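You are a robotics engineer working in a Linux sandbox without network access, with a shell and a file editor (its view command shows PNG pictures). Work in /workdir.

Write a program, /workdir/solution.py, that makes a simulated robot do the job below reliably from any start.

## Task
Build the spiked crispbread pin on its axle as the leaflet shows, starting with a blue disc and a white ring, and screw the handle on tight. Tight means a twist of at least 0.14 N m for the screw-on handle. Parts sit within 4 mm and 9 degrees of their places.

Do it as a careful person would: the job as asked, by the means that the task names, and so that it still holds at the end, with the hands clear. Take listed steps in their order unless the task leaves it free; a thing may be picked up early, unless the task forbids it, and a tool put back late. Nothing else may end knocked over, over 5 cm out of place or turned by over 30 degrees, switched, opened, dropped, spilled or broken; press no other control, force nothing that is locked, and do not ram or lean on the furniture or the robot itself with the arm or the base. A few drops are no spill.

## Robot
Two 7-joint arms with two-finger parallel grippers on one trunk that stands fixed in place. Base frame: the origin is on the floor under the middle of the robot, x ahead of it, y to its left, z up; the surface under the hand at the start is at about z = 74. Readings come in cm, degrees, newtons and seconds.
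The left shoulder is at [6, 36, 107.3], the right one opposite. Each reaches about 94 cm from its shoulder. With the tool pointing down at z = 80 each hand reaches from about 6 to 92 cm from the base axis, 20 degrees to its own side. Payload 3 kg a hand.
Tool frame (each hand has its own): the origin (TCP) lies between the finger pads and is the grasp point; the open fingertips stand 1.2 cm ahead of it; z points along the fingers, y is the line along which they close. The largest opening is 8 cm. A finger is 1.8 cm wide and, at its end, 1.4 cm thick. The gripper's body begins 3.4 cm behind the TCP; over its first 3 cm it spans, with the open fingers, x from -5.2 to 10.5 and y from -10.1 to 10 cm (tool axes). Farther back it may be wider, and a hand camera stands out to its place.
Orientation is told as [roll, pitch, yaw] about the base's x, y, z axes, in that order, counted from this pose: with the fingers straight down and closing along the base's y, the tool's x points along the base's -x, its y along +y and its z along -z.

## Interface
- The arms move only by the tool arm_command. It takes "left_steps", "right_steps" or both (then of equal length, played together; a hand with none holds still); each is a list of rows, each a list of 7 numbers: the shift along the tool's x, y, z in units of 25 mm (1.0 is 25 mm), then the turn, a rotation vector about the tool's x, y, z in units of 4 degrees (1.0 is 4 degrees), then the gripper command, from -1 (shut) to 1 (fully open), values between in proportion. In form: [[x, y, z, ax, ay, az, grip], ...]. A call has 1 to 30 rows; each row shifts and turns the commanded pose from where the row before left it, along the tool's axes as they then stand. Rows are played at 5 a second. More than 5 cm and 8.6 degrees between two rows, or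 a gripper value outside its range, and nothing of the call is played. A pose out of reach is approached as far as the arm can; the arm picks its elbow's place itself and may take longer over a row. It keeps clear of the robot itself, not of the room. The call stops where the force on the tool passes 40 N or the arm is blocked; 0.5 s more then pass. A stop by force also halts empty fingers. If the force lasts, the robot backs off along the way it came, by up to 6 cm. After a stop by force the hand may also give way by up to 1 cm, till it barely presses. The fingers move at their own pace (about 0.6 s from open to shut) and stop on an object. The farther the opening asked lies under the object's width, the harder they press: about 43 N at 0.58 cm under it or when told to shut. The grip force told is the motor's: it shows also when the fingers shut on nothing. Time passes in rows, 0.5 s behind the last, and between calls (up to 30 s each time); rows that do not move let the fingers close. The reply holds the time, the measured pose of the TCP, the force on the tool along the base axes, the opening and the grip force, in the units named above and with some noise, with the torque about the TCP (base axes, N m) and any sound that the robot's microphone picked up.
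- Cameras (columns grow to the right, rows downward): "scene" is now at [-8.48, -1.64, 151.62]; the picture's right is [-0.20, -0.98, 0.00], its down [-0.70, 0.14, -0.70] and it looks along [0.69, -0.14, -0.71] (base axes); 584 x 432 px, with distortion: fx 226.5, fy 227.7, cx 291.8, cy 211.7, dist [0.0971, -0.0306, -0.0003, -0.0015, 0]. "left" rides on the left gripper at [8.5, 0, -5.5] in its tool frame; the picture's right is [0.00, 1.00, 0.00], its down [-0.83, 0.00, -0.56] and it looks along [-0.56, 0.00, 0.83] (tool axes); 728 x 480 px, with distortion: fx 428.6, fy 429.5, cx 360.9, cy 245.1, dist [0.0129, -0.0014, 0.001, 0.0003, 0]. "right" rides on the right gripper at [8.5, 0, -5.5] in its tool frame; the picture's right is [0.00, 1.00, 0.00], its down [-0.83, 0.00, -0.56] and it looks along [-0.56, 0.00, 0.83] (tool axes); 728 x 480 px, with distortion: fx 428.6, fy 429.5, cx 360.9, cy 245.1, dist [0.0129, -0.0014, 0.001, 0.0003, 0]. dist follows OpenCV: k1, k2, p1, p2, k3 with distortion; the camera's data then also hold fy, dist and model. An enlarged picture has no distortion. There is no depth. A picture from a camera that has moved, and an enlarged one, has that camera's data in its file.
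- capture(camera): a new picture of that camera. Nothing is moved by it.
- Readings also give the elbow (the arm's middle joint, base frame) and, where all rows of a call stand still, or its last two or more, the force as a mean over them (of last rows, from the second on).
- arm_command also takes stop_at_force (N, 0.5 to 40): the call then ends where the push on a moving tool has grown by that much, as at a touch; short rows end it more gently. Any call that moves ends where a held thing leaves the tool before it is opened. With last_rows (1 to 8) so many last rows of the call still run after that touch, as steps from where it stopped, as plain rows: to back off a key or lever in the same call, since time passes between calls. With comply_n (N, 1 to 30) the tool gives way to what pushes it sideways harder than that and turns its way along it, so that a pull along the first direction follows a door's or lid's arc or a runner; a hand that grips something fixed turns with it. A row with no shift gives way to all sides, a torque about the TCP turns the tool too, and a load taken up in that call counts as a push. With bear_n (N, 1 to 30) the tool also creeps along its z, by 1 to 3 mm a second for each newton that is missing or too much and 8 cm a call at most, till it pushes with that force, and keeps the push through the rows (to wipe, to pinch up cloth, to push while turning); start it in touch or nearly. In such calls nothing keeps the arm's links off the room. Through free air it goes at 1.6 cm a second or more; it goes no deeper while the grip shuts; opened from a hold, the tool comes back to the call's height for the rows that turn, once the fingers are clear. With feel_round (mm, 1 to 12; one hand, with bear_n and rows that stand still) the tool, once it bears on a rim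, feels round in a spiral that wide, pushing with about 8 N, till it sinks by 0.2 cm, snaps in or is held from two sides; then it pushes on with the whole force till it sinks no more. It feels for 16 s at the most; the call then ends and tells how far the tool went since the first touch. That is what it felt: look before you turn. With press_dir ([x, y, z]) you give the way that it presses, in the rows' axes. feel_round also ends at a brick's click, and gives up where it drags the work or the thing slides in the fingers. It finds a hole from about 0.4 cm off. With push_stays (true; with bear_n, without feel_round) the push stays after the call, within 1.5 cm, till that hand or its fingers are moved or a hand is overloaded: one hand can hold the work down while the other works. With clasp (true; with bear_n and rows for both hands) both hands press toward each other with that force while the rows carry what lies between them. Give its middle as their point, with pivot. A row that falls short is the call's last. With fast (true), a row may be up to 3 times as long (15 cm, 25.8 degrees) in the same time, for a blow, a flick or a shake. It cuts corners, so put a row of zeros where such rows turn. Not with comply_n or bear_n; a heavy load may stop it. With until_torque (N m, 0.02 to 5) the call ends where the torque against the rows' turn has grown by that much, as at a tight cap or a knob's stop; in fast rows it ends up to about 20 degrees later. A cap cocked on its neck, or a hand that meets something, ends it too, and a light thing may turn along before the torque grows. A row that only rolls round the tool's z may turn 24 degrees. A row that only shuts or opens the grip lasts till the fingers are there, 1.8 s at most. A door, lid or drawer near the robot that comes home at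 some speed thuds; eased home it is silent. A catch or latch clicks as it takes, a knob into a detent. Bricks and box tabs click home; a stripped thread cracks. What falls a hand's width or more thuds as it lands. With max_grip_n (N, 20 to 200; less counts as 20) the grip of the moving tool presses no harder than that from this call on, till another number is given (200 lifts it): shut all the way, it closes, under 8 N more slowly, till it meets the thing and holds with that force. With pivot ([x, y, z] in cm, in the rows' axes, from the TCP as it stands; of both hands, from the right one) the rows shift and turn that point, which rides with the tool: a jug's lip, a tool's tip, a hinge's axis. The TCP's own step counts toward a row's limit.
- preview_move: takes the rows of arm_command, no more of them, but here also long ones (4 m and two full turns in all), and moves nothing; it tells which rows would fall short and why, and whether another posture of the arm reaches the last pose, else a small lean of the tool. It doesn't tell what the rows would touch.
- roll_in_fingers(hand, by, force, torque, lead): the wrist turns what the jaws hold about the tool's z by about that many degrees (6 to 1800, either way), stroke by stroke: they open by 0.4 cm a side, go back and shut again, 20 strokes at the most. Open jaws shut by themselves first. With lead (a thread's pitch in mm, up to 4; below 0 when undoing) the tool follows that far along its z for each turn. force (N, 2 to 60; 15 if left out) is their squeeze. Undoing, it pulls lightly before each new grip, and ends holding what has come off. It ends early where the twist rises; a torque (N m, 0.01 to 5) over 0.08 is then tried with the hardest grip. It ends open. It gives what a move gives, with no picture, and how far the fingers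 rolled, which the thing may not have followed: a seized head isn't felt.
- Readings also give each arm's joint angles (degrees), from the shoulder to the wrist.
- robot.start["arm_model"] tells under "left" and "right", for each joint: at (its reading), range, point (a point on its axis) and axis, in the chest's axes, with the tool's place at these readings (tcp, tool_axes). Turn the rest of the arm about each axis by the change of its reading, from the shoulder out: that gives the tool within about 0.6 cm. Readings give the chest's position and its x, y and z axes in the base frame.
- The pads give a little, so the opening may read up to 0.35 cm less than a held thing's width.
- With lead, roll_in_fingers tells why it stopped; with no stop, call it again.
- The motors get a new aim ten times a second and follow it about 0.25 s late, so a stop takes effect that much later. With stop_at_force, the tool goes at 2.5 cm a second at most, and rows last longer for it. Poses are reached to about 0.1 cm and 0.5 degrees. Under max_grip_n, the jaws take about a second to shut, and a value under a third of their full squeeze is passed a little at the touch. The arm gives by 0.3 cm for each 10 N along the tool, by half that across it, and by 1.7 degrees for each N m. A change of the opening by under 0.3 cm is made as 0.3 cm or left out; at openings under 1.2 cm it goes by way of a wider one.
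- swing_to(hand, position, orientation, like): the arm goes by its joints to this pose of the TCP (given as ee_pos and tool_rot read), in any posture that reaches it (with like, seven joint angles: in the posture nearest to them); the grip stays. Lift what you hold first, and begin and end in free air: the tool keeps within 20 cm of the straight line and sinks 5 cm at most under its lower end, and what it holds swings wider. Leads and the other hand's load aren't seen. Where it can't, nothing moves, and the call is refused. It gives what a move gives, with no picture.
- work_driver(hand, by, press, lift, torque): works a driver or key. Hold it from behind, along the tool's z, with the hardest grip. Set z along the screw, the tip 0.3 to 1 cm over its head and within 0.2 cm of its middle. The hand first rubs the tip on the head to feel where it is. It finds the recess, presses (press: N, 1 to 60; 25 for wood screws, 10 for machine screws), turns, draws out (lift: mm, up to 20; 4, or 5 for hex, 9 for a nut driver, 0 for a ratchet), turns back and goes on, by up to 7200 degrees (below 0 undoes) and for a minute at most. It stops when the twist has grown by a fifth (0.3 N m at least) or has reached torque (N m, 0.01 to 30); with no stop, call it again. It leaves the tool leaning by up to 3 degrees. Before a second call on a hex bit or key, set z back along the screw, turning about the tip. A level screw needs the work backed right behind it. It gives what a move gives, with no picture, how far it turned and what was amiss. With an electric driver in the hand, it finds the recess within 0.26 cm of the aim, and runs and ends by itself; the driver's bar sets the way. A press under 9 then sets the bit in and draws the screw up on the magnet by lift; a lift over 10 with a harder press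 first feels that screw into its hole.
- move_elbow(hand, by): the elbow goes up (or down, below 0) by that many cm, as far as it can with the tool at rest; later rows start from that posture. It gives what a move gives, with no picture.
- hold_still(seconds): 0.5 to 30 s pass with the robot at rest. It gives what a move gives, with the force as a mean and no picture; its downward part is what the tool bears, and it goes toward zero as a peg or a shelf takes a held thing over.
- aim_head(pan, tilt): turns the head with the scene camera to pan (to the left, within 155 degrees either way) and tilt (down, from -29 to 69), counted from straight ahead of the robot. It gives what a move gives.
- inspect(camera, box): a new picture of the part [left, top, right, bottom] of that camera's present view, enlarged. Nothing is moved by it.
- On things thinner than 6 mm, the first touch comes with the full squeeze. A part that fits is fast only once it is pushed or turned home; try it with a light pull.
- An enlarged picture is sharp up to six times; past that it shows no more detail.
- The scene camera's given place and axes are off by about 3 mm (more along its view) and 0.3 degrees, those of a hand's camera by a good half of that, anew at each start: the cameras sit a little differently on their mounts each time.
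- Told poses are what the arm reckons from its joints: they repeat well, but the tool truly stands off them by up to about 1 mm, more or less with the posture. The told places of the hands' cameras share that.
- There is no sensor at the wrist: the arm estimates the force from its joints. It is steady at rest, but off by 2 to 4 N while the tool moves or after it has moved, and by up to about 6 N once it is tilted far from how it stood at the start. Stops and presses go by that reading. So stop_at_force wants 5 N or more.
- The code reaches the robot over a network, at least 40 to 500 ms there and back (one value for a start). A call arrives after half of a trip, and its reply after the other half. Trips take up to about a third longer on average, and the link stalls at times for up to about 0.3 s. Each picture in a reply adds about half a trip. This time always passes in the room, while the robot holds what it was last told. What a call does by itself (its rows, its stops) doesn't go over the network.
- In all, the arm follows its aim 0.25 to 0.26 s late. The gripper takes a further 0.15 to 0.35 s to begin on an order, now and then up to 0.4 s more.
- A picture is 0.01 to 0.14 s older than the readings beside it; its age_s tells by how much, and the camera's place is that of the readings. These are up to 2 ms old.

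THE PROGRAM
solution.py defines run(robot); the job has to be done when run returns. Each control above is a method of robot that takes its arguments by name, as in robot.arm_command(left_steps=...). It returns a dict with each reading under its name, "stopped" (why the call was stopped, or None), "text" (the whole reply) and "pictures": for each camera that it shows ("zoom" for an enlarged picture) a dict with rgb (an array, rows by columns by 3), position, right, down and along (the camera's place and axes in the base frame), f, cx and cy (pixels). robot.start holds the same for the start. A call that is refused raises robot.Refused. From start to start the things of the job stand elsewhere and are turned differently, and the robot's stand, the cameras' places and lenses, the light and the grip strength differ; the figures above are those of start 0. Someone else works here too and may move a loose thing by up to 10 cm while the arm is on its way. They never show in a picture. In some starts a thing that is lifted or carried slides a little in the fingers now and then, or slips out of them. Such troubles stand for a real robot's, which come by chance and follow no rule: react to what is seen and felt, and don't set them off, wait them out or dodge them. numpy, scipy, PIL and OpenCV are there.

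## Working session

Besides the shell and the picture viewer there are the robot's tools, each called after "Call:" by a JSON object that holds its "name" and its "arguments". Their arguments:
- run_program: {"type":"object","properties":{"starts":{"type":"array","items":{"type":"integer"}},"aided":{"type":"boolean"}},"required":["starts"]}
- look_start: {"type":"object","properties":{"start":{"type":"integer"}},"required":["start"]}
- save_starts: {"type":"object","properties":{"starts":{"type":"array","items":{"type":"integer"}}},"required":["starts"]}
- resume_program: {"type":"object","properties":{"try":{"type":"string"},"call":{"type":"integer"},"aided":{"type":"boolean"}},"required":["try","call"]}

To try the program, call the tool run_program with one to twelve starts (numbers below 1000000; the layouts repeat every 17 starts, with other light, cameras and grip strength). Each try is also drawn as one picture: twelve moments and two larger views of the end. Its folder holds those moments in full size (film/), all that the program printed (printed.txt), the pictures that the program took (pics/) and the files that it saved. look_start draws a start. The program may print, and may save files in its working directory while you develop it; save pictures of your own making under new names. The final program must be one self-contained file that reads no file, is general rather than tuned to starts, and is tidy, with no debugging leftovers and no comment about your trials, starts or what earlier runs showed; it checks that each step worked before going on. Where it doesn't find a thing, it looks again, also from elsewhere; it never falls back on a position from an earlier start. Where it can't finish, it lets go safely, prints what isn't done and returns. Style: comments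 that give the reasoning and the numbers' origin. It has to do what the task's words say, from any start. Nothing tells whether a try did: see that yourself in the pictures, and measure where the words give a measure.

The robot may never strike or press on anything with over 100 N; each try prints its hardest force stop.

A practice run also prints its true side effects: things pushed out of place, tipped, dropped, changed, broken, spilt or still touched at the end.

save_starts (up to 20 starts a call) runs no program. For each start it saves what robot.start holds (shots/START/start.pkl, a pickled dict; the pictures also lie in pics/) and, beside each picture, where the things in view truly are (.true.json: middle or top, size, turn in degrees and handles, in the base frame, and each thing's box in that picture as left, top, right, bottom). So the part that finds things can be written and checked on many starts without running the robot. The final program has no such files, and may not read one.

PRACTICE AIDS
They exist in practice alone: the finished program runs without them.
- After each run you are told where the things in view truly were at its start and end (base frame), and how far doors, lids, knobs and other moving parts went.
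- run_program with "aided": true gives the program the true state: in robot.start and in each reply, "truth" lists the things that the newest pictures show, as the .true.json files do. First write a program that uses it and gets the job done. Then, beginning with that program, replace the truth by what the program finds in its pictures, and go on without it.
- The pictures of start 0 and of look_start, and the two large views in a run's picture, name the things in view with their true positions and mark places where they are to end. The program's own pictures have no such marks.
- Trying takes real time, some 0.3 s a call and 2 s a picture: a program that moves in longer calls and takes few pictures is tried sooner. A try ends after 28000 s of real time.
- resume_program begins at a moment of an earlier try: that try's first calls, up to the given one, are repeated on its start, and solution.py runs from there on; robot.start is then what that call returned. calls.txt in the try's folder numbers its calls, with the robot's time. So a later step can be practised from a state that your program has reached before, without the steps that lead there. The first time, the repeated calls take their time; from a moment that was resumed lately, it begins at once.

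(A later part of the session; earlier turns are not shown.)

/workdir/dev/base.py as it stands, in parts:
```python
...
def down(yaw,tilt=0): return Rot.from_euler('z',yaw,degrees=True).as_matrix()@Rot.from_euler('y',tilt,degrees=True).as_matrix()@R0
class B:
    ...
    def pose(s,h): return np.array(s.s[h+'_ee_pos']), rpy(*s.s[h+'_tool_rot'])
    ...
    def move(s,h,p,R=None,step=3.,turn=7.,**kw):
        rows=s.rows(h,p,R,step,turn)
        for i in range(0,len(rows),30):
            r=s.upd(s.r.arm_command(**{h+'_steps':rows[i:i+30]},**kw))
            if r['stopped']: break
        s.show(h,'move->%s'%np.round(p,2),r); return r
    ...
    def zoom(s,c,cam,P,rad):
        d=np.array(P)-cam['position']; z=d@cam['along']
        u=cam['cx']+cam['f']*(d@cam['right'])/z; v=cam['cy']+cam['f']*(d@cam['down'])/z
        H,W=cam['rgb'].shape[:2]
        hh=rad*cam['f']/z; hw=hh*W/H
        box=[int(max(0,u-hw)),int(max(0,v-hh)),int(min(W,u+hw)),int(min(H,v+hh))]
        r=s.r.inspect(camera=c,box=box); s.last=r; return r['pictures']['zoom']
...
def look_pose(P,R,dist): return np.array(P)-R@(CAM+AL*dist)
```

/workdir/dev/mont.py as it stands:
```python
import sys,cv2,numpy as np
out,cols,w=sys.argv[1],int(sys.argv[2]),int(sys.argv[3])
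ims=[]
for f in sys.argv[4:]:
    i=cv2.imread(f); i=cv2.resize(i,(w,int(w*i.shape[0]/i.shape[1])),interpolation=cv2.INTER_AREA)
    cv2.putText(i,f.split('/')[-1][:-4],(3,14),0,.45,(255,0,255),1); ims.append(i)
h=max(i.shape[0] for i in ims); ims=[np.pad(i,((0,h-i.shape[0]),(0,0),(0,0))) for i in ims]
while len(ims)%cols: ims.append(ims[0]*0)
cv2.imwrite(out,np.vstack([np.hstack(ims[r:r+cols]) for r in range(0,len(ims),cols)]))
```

Call:
{"name": "run_program", "arguments": {"starts": [3]}}

```text
start 3: the program ran to its end; ended at 58 s after 54 calls; force stops 0; side effects: none; picture: runs/004_start3/film.png
truly, at the start (base frame, cm): end disc middle [69.3, 30.6, 74.4], turned 76.0 degrees; white spiked ring middle [73.0, 17.2, 74.5], turned -171.0 degrees; ring spacer middle [83.1, 23.4, 74.4], turned -176.0 degrees; green spiked ring middle [64.5, 18.9, 74.5], turned 105.0 degrees; ring spacer middle [79.3, -11.4, 74.4], turned -93.0 degrees; white spiked ring middle [57.2, -20.7, 74.5], turned 178.0 degrees; ring spacer middle [63.7, -2.1, 74.4], turned 175.0 degrees; green spiked ring middle [54.3, 26.2, 74.5], turned -56.0 degrees; ring spacer middle [64.0, -28.6, 74.4], turned -150.0 degrees; white spiked ring middle [85.6, 10.4, 74.5], turned 179.0 degrees; ring spacer middle [69.1, -14.2, 74.4], turned -110.0 degrees; green spiked ring middle [52.4, 4.7, 74.5], turned 79.0 degrees; end disc middle [92.2, -34.1, 74.4], turned 77.0 degrees; screw-on handle middle [80.8, -20.7, 75.5], turned 126.0 degrees; pin axle middle [72.0, 0.0, 85.4], turned -90.0 degrees
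truly, at the end (base frame, cm): end disc middle [60.6, 30.4, 74.4], turned 75.0 degrees; white spiked ring middle [72.0, 0.0, 82.4], turned 179.0 degrees; ring spacer middle [83.1, 23.4, 74.4], turned -176.0 degrees; green spiked ring middle [64.5, 18.9, 74.5], turned 105.0 degrees; ring spacer middle [79.3, -11.4, 74.4], turned -93.0 degrees; white spiked ring middle [57.2, -20.7, 74.5], turned 178.0 degrees; ring spacer middle [63.7, -2.1, 74.4], turned 175.0 degrees; green spiked ring middle [54.3, 26.2, 74.5], turned -56.0 degrees; ring spacer middle [64.0, -28.6, 74.4], turned -150.0 degrees; white spiked ring middle [85.6, 10.4, 74.5], turned 179.0 degrees; ring spacer middle [69.1, -14.2, 74.4], turned -110.0 degrees; green spiked ring middle [52.4, 4.7, 74.5], turned 79.0 degrees; end disc middle [92.2, -34.1, 74.4], turned 77.0 degrees; screw-on handle middle [80.8, -20.7, 75.5], turned 126.0 degrees; pin axle middle [72.0, 0.0, 85.4], turned -90.0 degrees; crispbread pin leaflet middle [102.7, 7.2, 87.3], turned -89.0 degrees
 90.1, -4.5, 41.4, 12.2]  
38.2 left move->[73.  17.2 75.4] [73.05, 17.22, 75.36] [0.0, -0.1, -6.1] F [0.0, 1.3, 0.4] T [-0.24, 0.16, 0.06] w 7.19 0.0 q [12.4, 51.9, 3.8, 88.5, -4.6, 39.7, 12.2]  
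40.7 left grip 0.0 [73.05, 17.22, 75.37] [0.0, -0.1, -6.1] F [-0.1, 1.5, 0.4] T [-0.24, 0.15, 0.06] w 5.51 20.4 q [12.4, 51.9, 3.8, 88.5, -4.6, 39.7, 12.2]  
43.3 left move->[ 73.   17.2 100. ] [73.01, 17.28, 100.05] [-0.2, -0.1, -15.1] F [1.4, 1.9, -0.1] T [-0.35, 0.29, -0.17] w 5.51 21.1 q [9.9, 29.6, 7.0, 87.4, -3.7, 63.0, 2.6]  
45.2 left move->[72  0 98] [72.05, -0.04, 97.92] [0.0, 0.0, -14.9] F [-1.2, 1.3, 1.1] T [-0.35, 0.03, -0.03] w 5.51 21.1 q [22.9, 43.5, 8.8, 67.7, -6.4, 69.2, 16.7]  
46.4 left still [72.05, -0.02, 97.9] [0.1, 0.0, -14.9] F [-1.0, 0.9, 0.5] T [-0.23, 0.01, -0.01] w 5.51 20.5 q [22.9, 43.6, 8.7, 67.6, -6.5, 69.3, 16.7]  
47.2 left move->[72  0 98] [72.06, -0.05, 98.04] [0.1, 0.0, -14.9] F [-1.1, 0.8, 0.6] T [-0.24, 0.01, 0.05] w 5.51 19.9 q [22.9, 43.5, 8.7, 67.6, -6.5, 69.4, 16.7]  
50.0 left move->[72  0 96] [71.99, 0.0, 96.04] [0.1, 0.0, -14.9] F [-1.0, 0.5, 1.6] T [-0.15, 0.03, 0.05] w 5.51 20.2 q [22.9, 44.2, 8.6, 69.3, -6.6, 67.0, 16.8]  
51.5 left move->[72  0 95] [71.98, -0.01, 94.96] [0.1, 0.1, -14.9] F [-0.2, 0.2, 2.1] T [-0.17, 0.08, 0.2] w 5.51 20.1 q [22.9, 44.8, 8.5, 69.9, -6.7, 65.8, 16.9]  
52.7 left move->[72.   0.  94.3] [72.01, -0.04, 94.35] [-0.4, -0.1, -15.4] F [0.1, -0.3, 1.4] T [-0.12, 0.09, 0.04] w 5.51 20.9 q [22.6, 45.0, 8.8, 70.6, -6.5, 64.6, 16.2]  
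53.9 left move->[72.   0.  93.6] [71.92, 0.09, 93.54] [0.1, 0.1, -14.9] F [0.1, 0.0, 1.1] T [-0.08, 0.03, -0.1] w 5.51 20.4 q [22.9, 45.4, 8.4, 71.1, -6.8, 64.1, 16.9]  
54.9 left move->[72.  0. 93.] [71.99, -0.02, 93.02] [0.1, 0.1, -14.9] F [-0.1, 0.6, 0.7] T [-0.26, 0.14, -0.01] w 5.51 21.0 q [22.9, 46.1, 8.4, 70.7, -6.8, 63.8, 16.9]  
56.0 left grip 7.2 [72.0, -0.01, 92.99] [0.1, 0.1, -14.9] F [0.0, 0.7, 0.9] T [-0.21, 0.16, 0.0] w 7.22 0.1 q [22.9, 46.1, 8.4, 70.7, -6.8, 63.8, 16.9]  {'heard': 'thud'}
t_joint angles: [1.5, 12.4, 5.1, 121.1, 63.6, 43.9, -111.4]
right_elbow: [20.81, -34.9, 136.42]
left joints allow a turn about the tool's z of: [240.0, -110.0]
chest position: [0.01, 0.03, 107.29]
chest axes: [[1.0, 0.0, 0.0], [0.0, 1.0, 0.0], [0.0, 0.0, 1.0]]
head pan, tilt: [2.7, 45.7]
heard: thud
57.4 left move->[ 72   0 100] [72.08, -0.03, 99.97] [0.0, 0.0, 0.1] F [0.2, 0.3, 1.7] T [-0.04, 0.17, 0.08] w 7.22 0.1 q [24.6, 42.6, 6.2, 66.1, -4.4, 71.5, 30.7]
```

```bash
cd /workdir; cat runs/004_start3/printed.txt | cut -c1-135 | head -22; ls runs/004_start3/pics | grep png | tr '\n' ' '; P=runs/004_start3/pics; Z=($(ls $P/*.png | grep -v 000_)); python3 dev/mont.py /tmp/a.png 4 480 ${Z[@]}
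```

```text
1.4 right move->[ 58 -26 104] [58.01, -26.08, 104.0] [0.1, -0.1, -0.1] F [0.3, 0.3, -0.6] T [0.03, 0.12, 0.1] w 8.0 0.1 q [8.4, -1.2, 2
4.4 right move->[ 66 -22  99] [66.01, -21.89, 99.05] [-0.2, -45.0, 70.6] F [2.3, 0.8, 0.8] T [-0.11, 0.22, 0.11] w 8.0 0.1 q [1.5, 12.5
7.2 left move->[69.3 30.6 85. ] [69.28, 30.66, 85.05] [0.0, 0.1, -0.2] F [-0.3, -1.6, 0.2] T [-0.07, 0.01, -0.06] w 8.0 0.1 q [3.0, 31.
8.6 left move->[69.3 30.6 78. ] [69.32, 30.54, 77.94] [0.0, -0.1, 0.3] F [-0.3, -0.2, -0.1] T [-0.11, 0.1, -0.06] w 8.0 0.0 q [3.5, 40.
9.8 left still [69.33, 30.56, 77.96] [0.0, -0.2, 0.3] F [0.2, 0.0, 0.3] T [-0.11, 0.16, -0.07] w 8.0 0.0 q [3.5, 40.1, 1.5, 106.6, -1.8
10.6 left move->[69.3 30.6 78. ] [69.31, 30.65, 77.98] [0.0, 0.3, -0.2] F [0.8, -0.5, -0.1] T [-0.11, 0.17, -0.12] w 8.0 0.1 q [3.2, 40
11.8 left grip 7.2 [69.31, 30.65, 77.98] [0.0, 0.3, -0.2] F [0.5, -0.6, 0.1] T [-0.1, 0.14, -0.12] w 7.19 0.0 q [3.2, 40.2, 1.6, 106.2,
13.0 left move->[69.3 30.6 75.4] [69.28, 30.6, 75.34] [0.0, -0.1, -0.1] F [1.5, -0.4, -0.2] T [-0.09, 0.3, 0.06] w 7.19 0.0 q [3.4, 43.
16.3 left grip 0.0 [69.29, 30.57, 75.43] [0.0, -0.1, 0.2] F [1.1, -0.5, -0.6] T [0.05, 0.24, 0.11] w 0.0 20.1 q [3.5, 43.3, 1.4, 105.4,
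17.5 left move->[69.3 30.6 80. ] [69.23, 30.59, 79.94] [0.1, -0.1, 0.2] F [0.5, -1.9, 1.0] T [0.09, 0.12, -0.15] w 0.0 20.4 q [3.4, 37.
19.9 left move->[ 69.3  15.  100. ] [69.34, 15.04, 100.07] [0.2, -0.2, -0.2] F [-1.5, 0.3, -0.7] T [-0.21, 0.07, -0.13] w 0.0 20.1 q [1
21.7 left move->[72  0 98] [71.92, -0.05, 97.97] [-0.1, 0.1, -0.1] F [0.7, 0.0, -1.4] T [-0.08, 0.19, 0.01] w 0.0 20.7 q [24.4, 43.1, 6
22.9 left still [71.91, -0.05, 98.04] [-0.2, 0.0, -0.1] F [0.8, 0.0, -0.9] T [-0.09, 0.23, 0.04] w 0.0 20.4 q [24.3, 42.9, 6.5, 68.4, -
23.8 left move->[72  0 98] [72.08, 0.06, 98.03] [-0.2, 0.0, -0.1] F [0.0, 0.5, -0.8] T [-0.2, 0.09, 0.04] w 0.0 20.0 q [24.2, 43.2, 6.5
26.8 left move->[72  0 96] [72.06, -0.06, 97.18] [0.0, -0.2, -0.1] F [0.1, 0.1, -0.8] T [-0.17, 0.08, -0.13] w 0.0 20.5 q [24.4, 43.6, 
29.0 left grip 7.2 [72.04, -0.03, 97.13] [-0.1, 0.3, -0.1] F [-0.8, -0.4, -0.1] T [-0.1, 0.13, -0.16] w 7.19 0.1 q [24.3, 43.8, 6.5, 68
ce: 0.1
right_joint angles: [1.5, 12.4, 5.0, 121.1, 63.6, 43.9, -111.4]
right_elbow: [20.81, -34.9, 136.42]
left joints allow a turn about the tool's z of: [250.0, -100.0]
chest position: [0.01, 0.03, 107.29]
chest axes: [[1.0, 0.0, 0.0], [0.0, 1.0, 0.0], [0.0, 0.0, 1.0]]
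000_left.png 000_right.png 000_scene.png 012_left.png 019_left.png 020_zoom.png 021_right.png 022_zoom.png 023_zoom.png 026_left.png 027_right.png 028_zoom.png 030_left.png 040_left.png 042_left.png 048_left.png 049_zoom.png 050_right.png 051_zoom.png 060_left.png 062_left.png 063_right.png 
```

View /tmp/a.png

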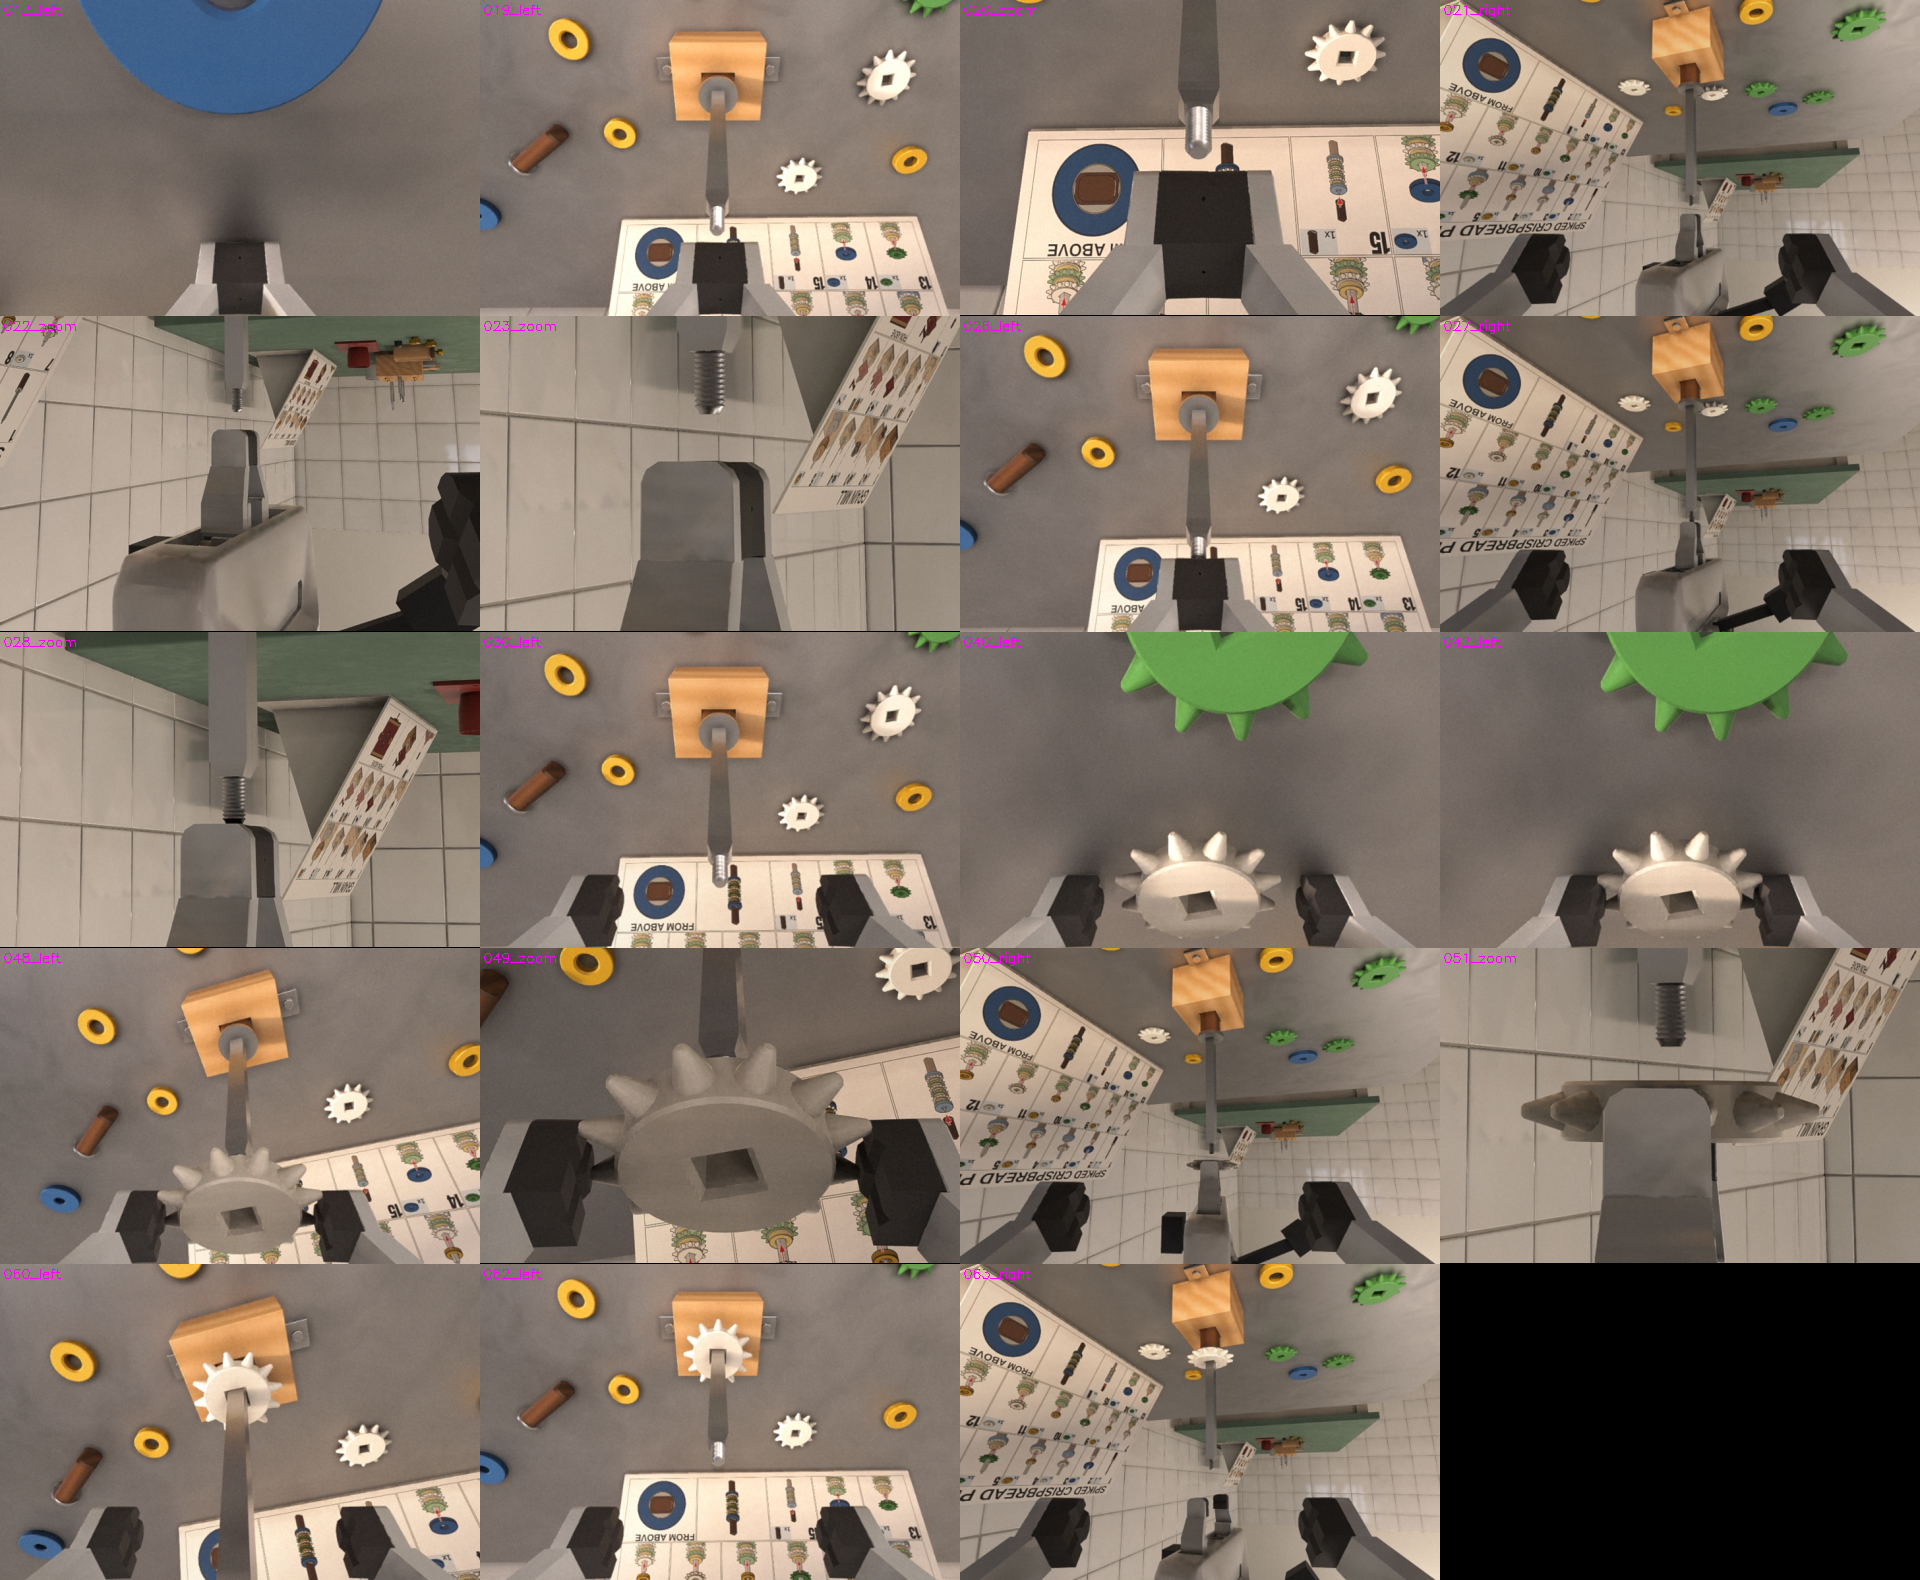

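```bash
cd /workdir
cat > dev/e3.py <<'EOF'
def run(robot):
    b=B(robot); log=[]
    def shot(c):
        r=robot.capture(camera=c); st=dict(b.s); st.update(r); st.pop('pictures'); log.append((r['pictures'][c],st)); return r['pictures'][c]
    b.move('left',[60,15,95],down(0))
    b.move('right',[55,-25,100],down(0))
    b.move('right',[55,-22,100],down(90,-60)); shot('right'); shot('scene')
    b.move('right',[60,-8,103],down(90,-45)); shot('right')
    b.move('right',[55,-22,100],down(90,-60))
    b.move('left',[60,15,95],down(-90)); shot('right')
    b.move('left',[60,15,95],down(-180)); shot('right')
    b.move('left',[60,15,95],down(-90))
    b.move('left',[60,30,100],down(-90,-60))
    b.move('right',[55,-22,100],down(0))
    b.move('right',[60,-15,95],down(0)); shot('left'); shot('scene')
    b.move('left',[55,36,110],down(0))
    # handle from its ferrule end, its top end and above
    H=np.array([80.8,-20.7,75.5])
    for yaw,tilt in ((-54,-20),(-54,10),(126,0),(36,33)):
        R=down(yaw,tilt); b.move('right',b.pose('right')[0]*[1,1,0]+[0,0,95],R); b.move('right',look_pose(H,R,20),R); b.zoom('right',shot('right'),H,4.5)
    b.move('right',[65,-25,100],down(0))
    b.move('right',[60,-28,100],down(30,-20)); shot('right')
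    pickle.dump((robot.start['arm_model'],log),open('log.pkl','wb'))
EOF
cat dev/base.py dev/e3.py > solution.py
```

```text
(no output)
```

Call:
{"name": "run_program", "arguments": {"starts": [3]}}

```text
start 3: the program ran to its end; ended at 60 s after 38 calls; force stops 0; side effects: none; picture: runs/005_start3/film.png
truly, at the start (base frame, cm): end disc middle [69.3, 30.6, 74.4], turned 76.0 degrees; white spiked ring middle [73.0, 17.2, 74.5], turned -171.0 degrees; ring spacer middle [83.1, 23.4, 74.4], turned -176.0 degrees; green spiked ring middle [64.5, 18.9, 74.5], turned 105.0 degrees; ring spacer middle [79.3, -11.4, 74.4], turned -93.0 degrees; white spiked ring middle [57.2, -20.7, 74.5], turned 178.0 degrees; ring spacer middle [63.7, -2.1, 74.4], turned 175.0 degrees; green spiked ring middle [54.3, 26.2, 74.5], turned -56.0 degrees; ring spacer middle [64.0, -28.6, 74.4], turned -150.0 degrees; white spiked ring middle [85.6, 10.4, 74.5], turned 179.0 degrees; ring spacer middle [69.1, -14.2, 74.4], turned -110.0 degrees; green spiked ring middle [52.4, 4.7, 74.5], turned 79.0 degrees; end disc middle [92.2, -34.1, 74.4], turned 77.0 degrees; screw-on handle middle [80.8, -20.7, 75.5], turned 126.0 degrees; pin axle middle [72.0, 0.0, 85.4], turned -90.0 degrees
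truly, at the end (base frame, cm): end disc middle [69.3, 30.6, 74.4], turned 76.0 degrees; white spiked ring middle [73.0, 17.2, 74.5], turned -171.0 degrees; ring spacer middle [83.1, 23.4, 74.4], turned -176.0 degrees; green spiked ring middle [64.5, 18.9, 74.5], turned 105.0 degrees; ring spacer middle [79.3, -11.4, 74.4], turned -93.0 degrees; white spiked ring middle [57.2, -20.7, 74.5], turned 178.0 degrees; ring spacer middle [63.7, -2.1, 74.4], turned 175.0 degrees; green spiked ring middle [54.3, 26.2, 74.5], turned -56.0 degrees; ring spacer middle [64.0, -28.6, 74.4], turned -150.0 degrees; white spiked ring middle [85.6, 10.4, 74.5], turned 179.0 degrees; ring spacer middle [69.1, -14.2, 74.4], turned -110.0 degrees; green spiked ring middle [52.4, 4.7, 74.5], turned 79.0 degrees; end disc middle [92.2, -34.1, 74.4], turned 77.0 degrees; screw-on handle middle [80.8, -20.7, 75.5], turned 126.0 degrees; pin axle middle [72.0, 0.0, 85.4], turned -90.0 degrees
, -0.3] F [0.6, 0.0, -1.2] T [0.23, 0.13, -0.02] w 8.0 0.1 q [9.4, -1.4, 6.6, 131.4, 0.0, 50.1, 16.3]  
30.3 right move->[ 60 -15  95] [60.0, -15.09, 95.04] [0.3, -0.2, 0.2] F [-0.2, 0.1, -1.5] T [0.0, 0.1, -0.07] w 8.0 0.0 q [12.6, 13.7, 8.8, 119.9, -2.5, 46.3, 22.6]  
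34.3 left move->[ 55  36 110] [54.94, 36.11, 110.02] [-0.3, 0.1, 0.4] F [1.0, -1.2, 0.0] T [-0.17, 0.17, -0.13] w 8.0 0.0 q [-34.1, -13.2, 31.8, 126.6, 8.0, 65.0, -5.9]  
37.4 right move->[ 60.   -15.07  95.  ] [60.0, -15.06, 95.04] [-0.2, -19.8, -54.0] F [1.4, 0.4, -2.8] T [-0.06, 0.14, 0.02] w 8.0 0.0 q [26.7, 13.1, -1.6, 121.8, -27.6, 45.0, 98.9]  
39.5 right move->[ 77.06 -15.55  84.92] [77.01, -15.56, 85.03] [-0.1, -20.0, -54.2] F [0.0, 0.8, -1.1] T [-0.02, 0.1, -0.15] w 8.0 0.1 q [22.9, 46.9, -4.7, 83.3, -22.0, 46.5, 88.8]  
41.5 right move->[ 77.01 -15.56  95.  ] [76.96, -15.45, 94.91] [0.4, 9.9, -53.7] F [0.6, -1.2, -1.4] T [0.28, 0.21, 0.03] w 8.0 0.0 q [6.9, 44.4, 10.5, 70.5, 2.2, 68.8, 67.5]  
42.9 right move->[ 80.33 -20.05  86.84] [80.31, -20.08, 86.86] [-0.1, 10.2, -53.8] F [0.9, -0.4, -0.3] T [0.03, 0.18, 0.04] w 8.0 0.0 q [4.8, 56.6, 8.8, 60.7, 1.9, 67.7, 63.0]  
49.1 right move->[ 80.31 -20.08  95.  ] [80.32, -20.05, 94.91] [-0.1, 0.2, 126.0] F [1.0, -1.4, -2.4] T [0.26, 0.23, 0.0] w 8.0 0.1 q [-8.3, 51.4, 33.3, 65.6, -27.3, 70.2, -102.2]  
50.5 right move->[ 82.42 -22.93  86.53] [82.45, -22.99, 86.51] [0.1, 0.0, 125.8] F [0.1, 0.8, -0.5] T [0.11, 0.19, -0.04] w 8.0 0.0 q [-7.5, 61.0, 30.1, 59.9, -28.7, 65.9, -104.9]  
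52.8 right move->[ 82.45 -22.99  95.  ] [82.31, -22.98, 89.85] [6.7, 12.4, 92.3] F [0.6, 0.1, -2.1] T [0.09, 0.18, -0.07] w 8.0 0.0 q [7.8, 74.1, 19.4, 24.3, -29.2, 92.4, -75.3]  {'right hand out of reach, approached as far as the arm can': 'row 6 (row 6: the arm is stretched; short by 0.3 cm and 3.0 degrees)'}
53.6 right move->[ 83.79 -18.53  86.26] [82.28, -22.98, 89.84] [6.7, 12.5, 91.8] F [0.6, 0.4, -2.0] T [0.01, 0.14, -0.01] w 8.0 0.0 q [7.6, 73.3, 19.1, 26.0, -28.8, 91.7, -74.6]  {'right hand out of reach, approached as far as the arm can': 'row 1 (row 1: the arm is stretched; short by 0.6 cm and 6.0 degrees)'}
57.8 right move->[ 65 -25 100] [64.96, -24.95, 100.05] [-0.1, 0.2, -0.1] F [0.6, 0.0, -1.6] T [0.11, 0.17, 0.17] w 8.0 0.0 q [-0.4, 13.2, 11.7, 112.2, -3.3, 55.0, 13.0]  
59.8 right move->[ 60 -28 100] [59.96, -28.06, 100.03] [-0.3, -20.1, 30.3] F [1.7, 1.3, -1.4] T [-0.02, 0.33, -0.13] w 8.0 0.1 q [-4.8, -1.6, 12.9, 138.0, 17.4, 25.8, -36.6]
```

```bash
cd /workdir; ls runs/005_start3; P=runs/005_start3/pics; Z=($(ls $P/*.png | grep -v 000_)); echo ${#Z[@]}; python3 dev/mont.py /tmp/a.png 3 600 ${Z[@]:0:7} ${Z[15]};  python3 dev/mont.py /tmp/b.png 2 600 $P/*zoom.png; cut -c1-230 runs/005_start3/printed.txt | sed 's/F .* q / q /' | head -12
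```

```text
calls.txt
film
film.png
log.pkl
pics
printed.txt
solution.py
16
2.2 left move->[60 15 95] [59.96, 15.04, 95.06] [0.1, 0.0, -0.1]  q [11.8, 13.9, 9.8, 119.5, -3.4, 46.9, 23.4]  
4.0 right move->[ 55 -25 100] [54.97, -25.03, 99.95] [0.1, -0.1, 0.0]  q [9.3, -2.7, 3.3, 133.1, 0.3, 49.5, 12.5]  
7.7 right move->[ 55 -22 100] [55.04, -21.99, 100.01] [-0.1, -59.8, 90.0]  q [12.9, 4.3, -14.3, 133.0, 68.5, 69.9, -133.7]  
9.8 right move->[ 60  -8 103] [60.01, -7.96, 102.99] [0.6, -45.0, 89.8]  q [23.5, 9.3, -5.2, 119.2, 58.9, 52.9, -109.6]  
11.9 right move->[ 55 -22 100] [54.94, -22.01, 100.02] [-0.8, -60.1, 90.5]  q [11.3, 4.0, -12.6, 133.4, 68.8, 69.6, -134.2]  
15.1 left move->[60 15 95] [60.05, 14.99, 95.01] [-0.1, 0.3, -90.3]  q [2.2, 14.8, 19.8, 119.2, -7.0, 47.3, -64.1]  
18.5 left move->[60 15 95] [60.04, 14.95, 95.04] [0.2, 0.0, -179.7]  q [-8.6, 16.0, 30.9, 119.2, -10.8, 47.3, -151.0]  
21.9 left move->[60 15 95] [60.0, 14.91, 95.01] [0.3, -0.3, -89.9]  q [2.2, 14.5, 19.7, 119.7, -6.5, 46.4, -64.1]  
24.5 left move->[ 60  30 100] [60.08, 30.02, 100.08] [-0.2, -59.6, -90.1]  q [-28.8, 13.4, 19.5, 121.2, 57.4, 73.3, -131.3]  
28.1 right move->[ 55 -22 100] [54.97, -22.0, 100.0] [-0.2, 0.1, -0.3]  q [9.4, -1.4, 6.6, 131.4, 0.0, 50.1, 16.3]  
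30.3 right move->[ 60 -15  95] [60.0, -15.09, 95.04] [0.3, -0.2, 0.2]  q [12.6, 13.7, 8.8, 119.9, -2.5, 46.3, 22.6]  
34.3 left move->[ 55  36 110] [54.94, 36.11, 110.02] [-0.3, 0.1, 0.4]  q [-34.1, -13.2, 31.8, 126.6, 8.0, 65.0, -5.9]  
```

View /tmp/a.png

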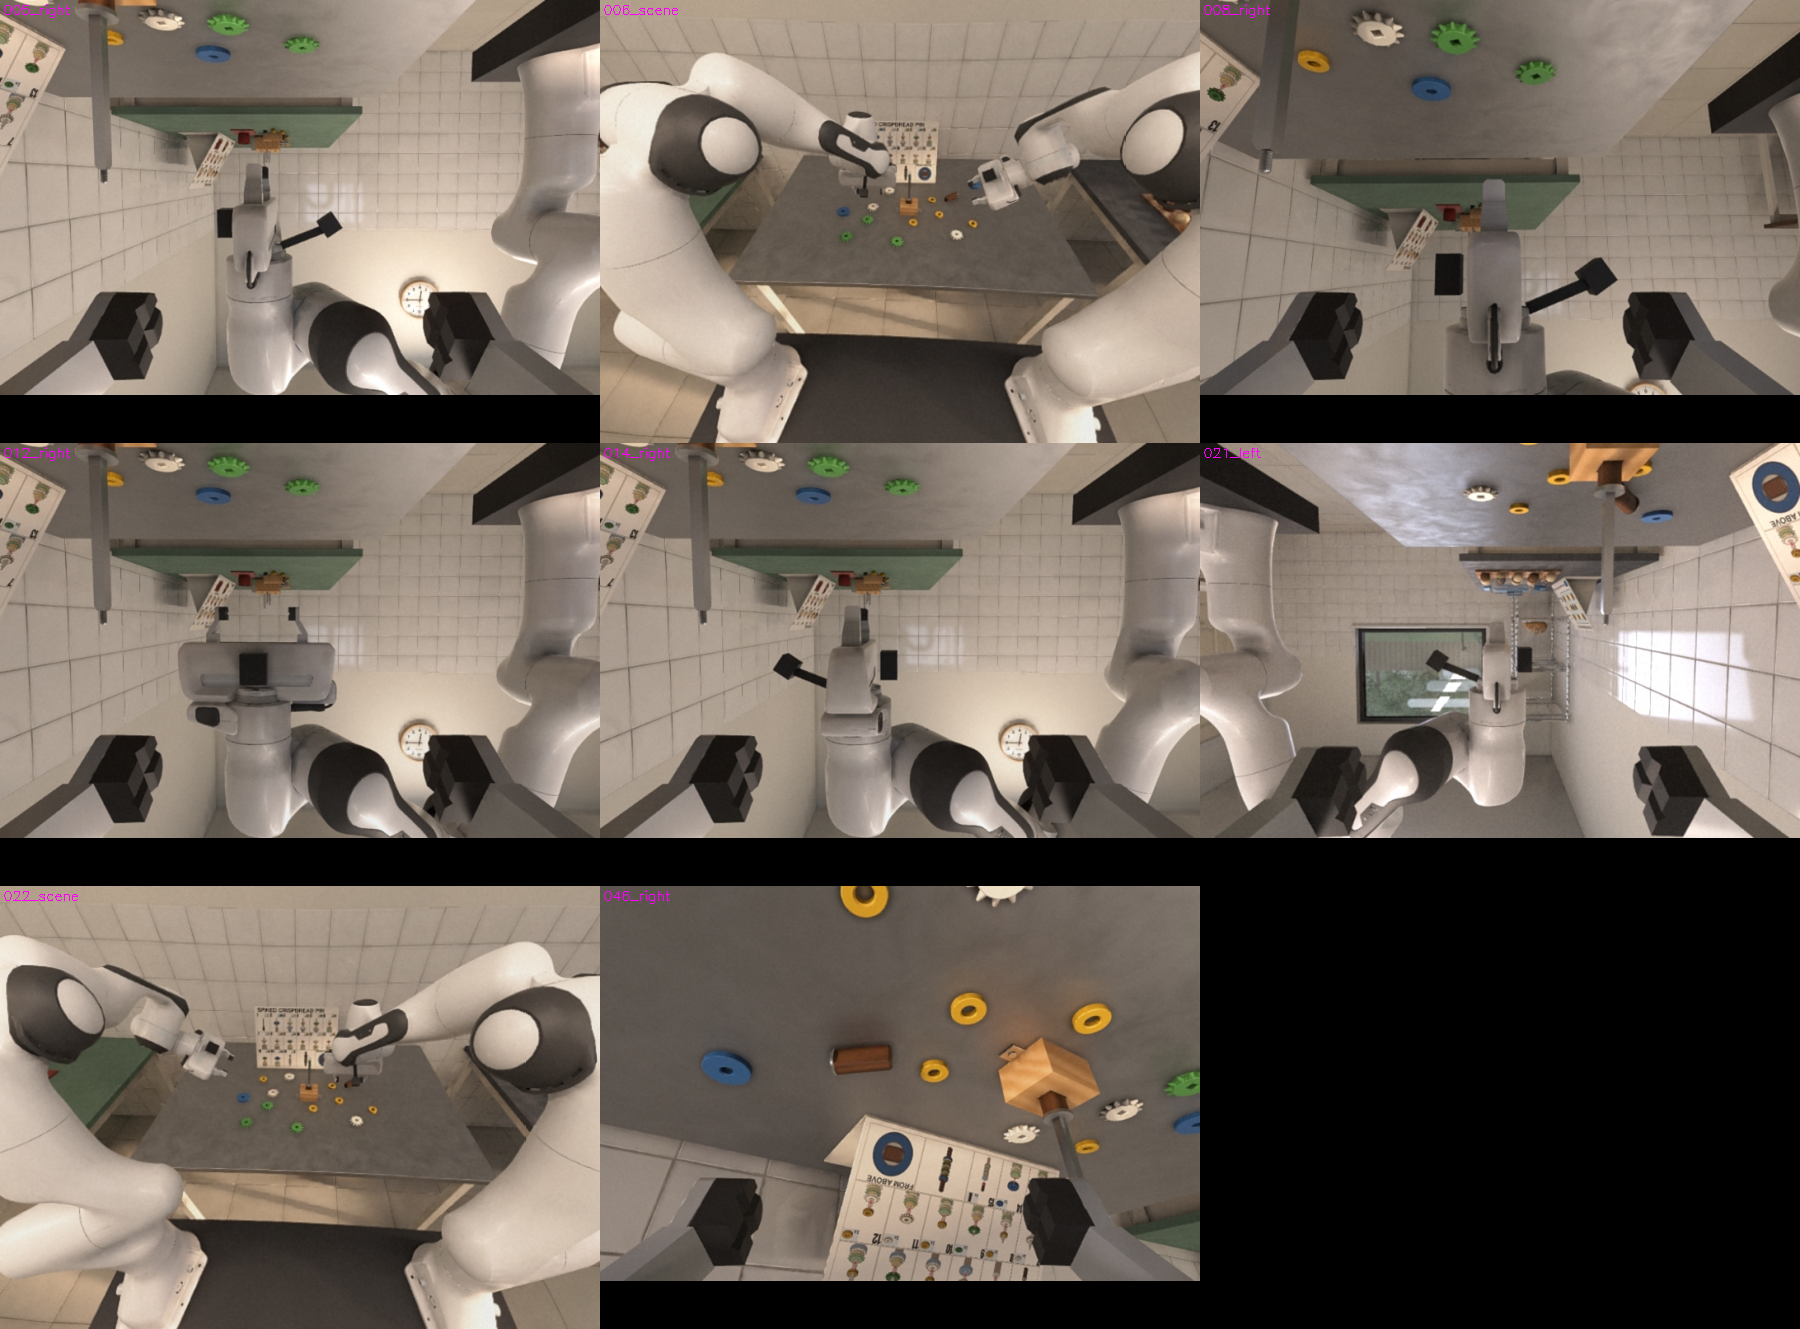

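View /tmp/b.png

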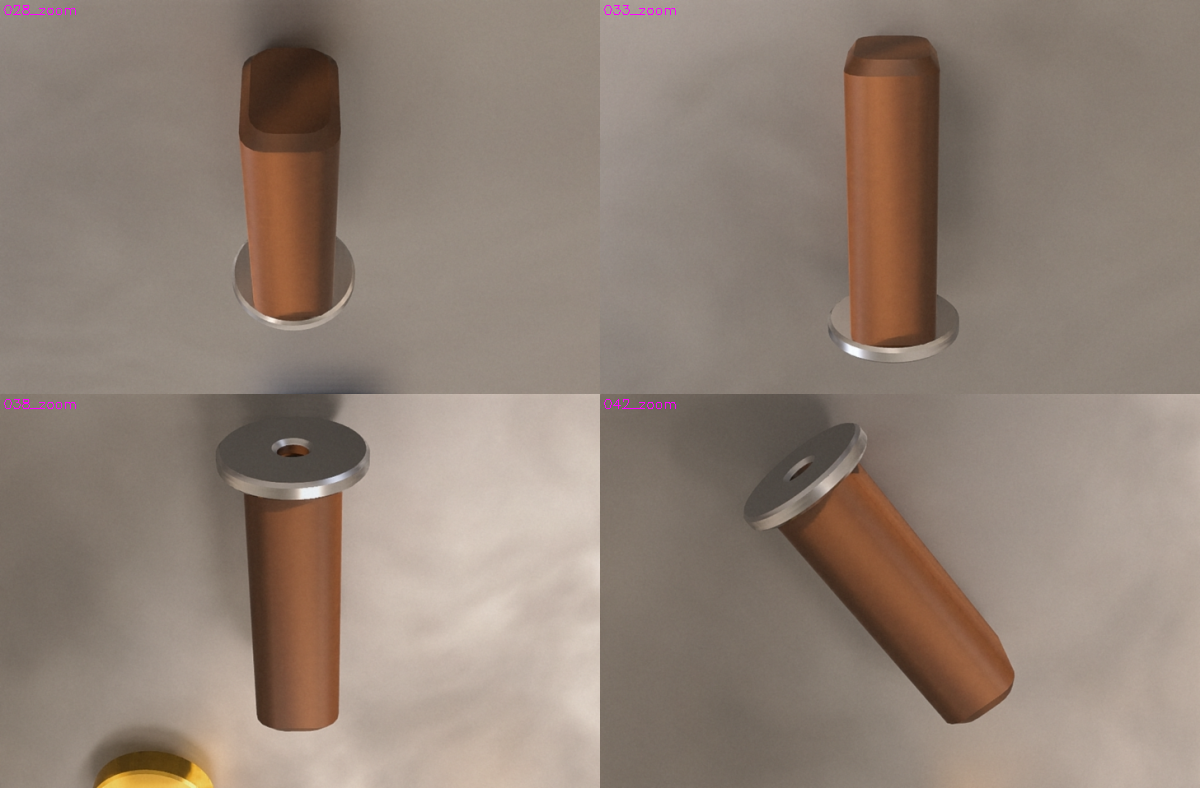

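```bash
cd /workdir; cat > dev/kin0.py <<'EOF'
import numpy as np, cv2
from scipy.spatial.transform import Rotation as Rot
def rot(axis,deg):
    return cv2.Rodrigues(np.asarray(axis,float)*np.radians(deg))[0]
class Kin:
    def __init__(s,m,chest,side):
        s.q0=np.array(m['at']); s.lim=np.array(m['range']); s.P=np.array(m['point'])+chest; s.A=np.array(m['axis']); s.A/=np.linalg.norm(s.A,axis=1)[:,None]
        s.tcp=np.array(m['tcp'])+chest; s.R=np.array(m['tool_axes']).T; s.side=side
    def fk(s,q):
        R=np.eye(3); t=np.zeros(3); P=[];A=[]
        for i in range(7):
            P.append(R@s.P[i]+t); A.append(R@s.A[i])
            Q=rot(s.A[i],q[i]-s.q0[i]); t=t+R@(s.P[i]-Q@s.P[i]); R=R@Q
        return R@s.tcp+t,R@s.R,np.array(P),np.array(A)
def project(c,X):
    d=np.atleast_2d(X)-c['position']; z=d@c['along']; x=d@c['right']/z; y=d@c['down']/z
    if 'dist' in c:
        k1,k2,p1,p2,k3=c['dist']; r=x*x+y*y; g=1+r*(k1+r*(k2+r*k3))
        x,y=x*g+2*p1*x*y+p2*(r+2*x*x),y*g+p1*(r+2*y*y)+2*p2*x*y
    return np.stack([c['cx']+c['f']*x,c['cy']+c.get('fy',c['f'])*y],-1),z
EOF
cat > dev/ov.py <<'EOF'
import pickle,sys; sys.path.insert(0,'dev')
from kin0 import *
am,log=pickle.load(open('runs/005_start3/log.pkl','rb'))
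K={h:Kin(am[h],np.array([0.01,.03,107.29]),s) for h,s in(('left',1),('right',-1))}
def spheres(k,q,w=8):
    p,R,P,A=k.fk(q); W=P[5]; inner=-k.side*A[5]
    fore=A[4]*np.sign(A[4]@(P[3]-W)); z=R[:,2]
    S=[]
    for a in (-1,4,8): S.append((W+inner*a,5.0))
    for t in (6,10,14): S.append((W+inner*9+fore*t,3.5))
    S.append((W+inner*5+fore*18,5))
    for t in (22,28,34): S.append((W+fore*t,6))
    for t in (12,16,20,24): S.append((p-z*t,4.6))
    for y in (-8.2,-4,0,4,8.2):
        for zz in (-5.6,-8.4): S.append((p+R@[0,y,zz],2.3))
    S+= [(p+R@[-3.7,0,-6],1.8),(p+R@[-3.7,0,-8],1.8),(p+R@[9.2,0,-6.4],1.7),(p+R@[6,0,-8],1)]
    S+=[(p+R@[0,7.5*-k.side,-13],3)]
    return S
ims=[]
for i,hs in ((0,['left']),(2,['left']),(3,['left']),(4,['left']),(5,['right']),(1,['left','right'])):
    c,st=log[i]; im=cv2.resize(c['rgb'][...,::-1],None,fx=1.25,fy=1.25)
    for h in hs:
        p,R,P,A=K[h].fk(st[h+'_joint angles']); print(np.round(p-st[h+'_ee_pos'],2))
        for X,r in spheres(K[h],st[h+'_joint angles']):
            u,z=project(c,X)
            if z[0]>5: cv2.circle(im,tuple((u[0]*1.25).astype(int)),int(1.25*r*c['f']/z[0]),(0,0,255),1)
    ims.append(cv2.resize(im,(910,600)))
cv2.imwrite('/tmp/a.png',np.vstack([np.hstack(ims[i:i+2]) for i in (0,2,4)]))
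EOF
python3 dev/ov.py
```

```text
[ 0.03  0.07 -0.06]
[ 0.04  0.1  -0.07]
[-0.05 -0.05 -0.07]
[ 0.05 -0.01  0.03]
[-0.04  0.07 -0.04]
[ 0.03  0.07 -0.06]
[ 0.03 -0.   -0.01]
```

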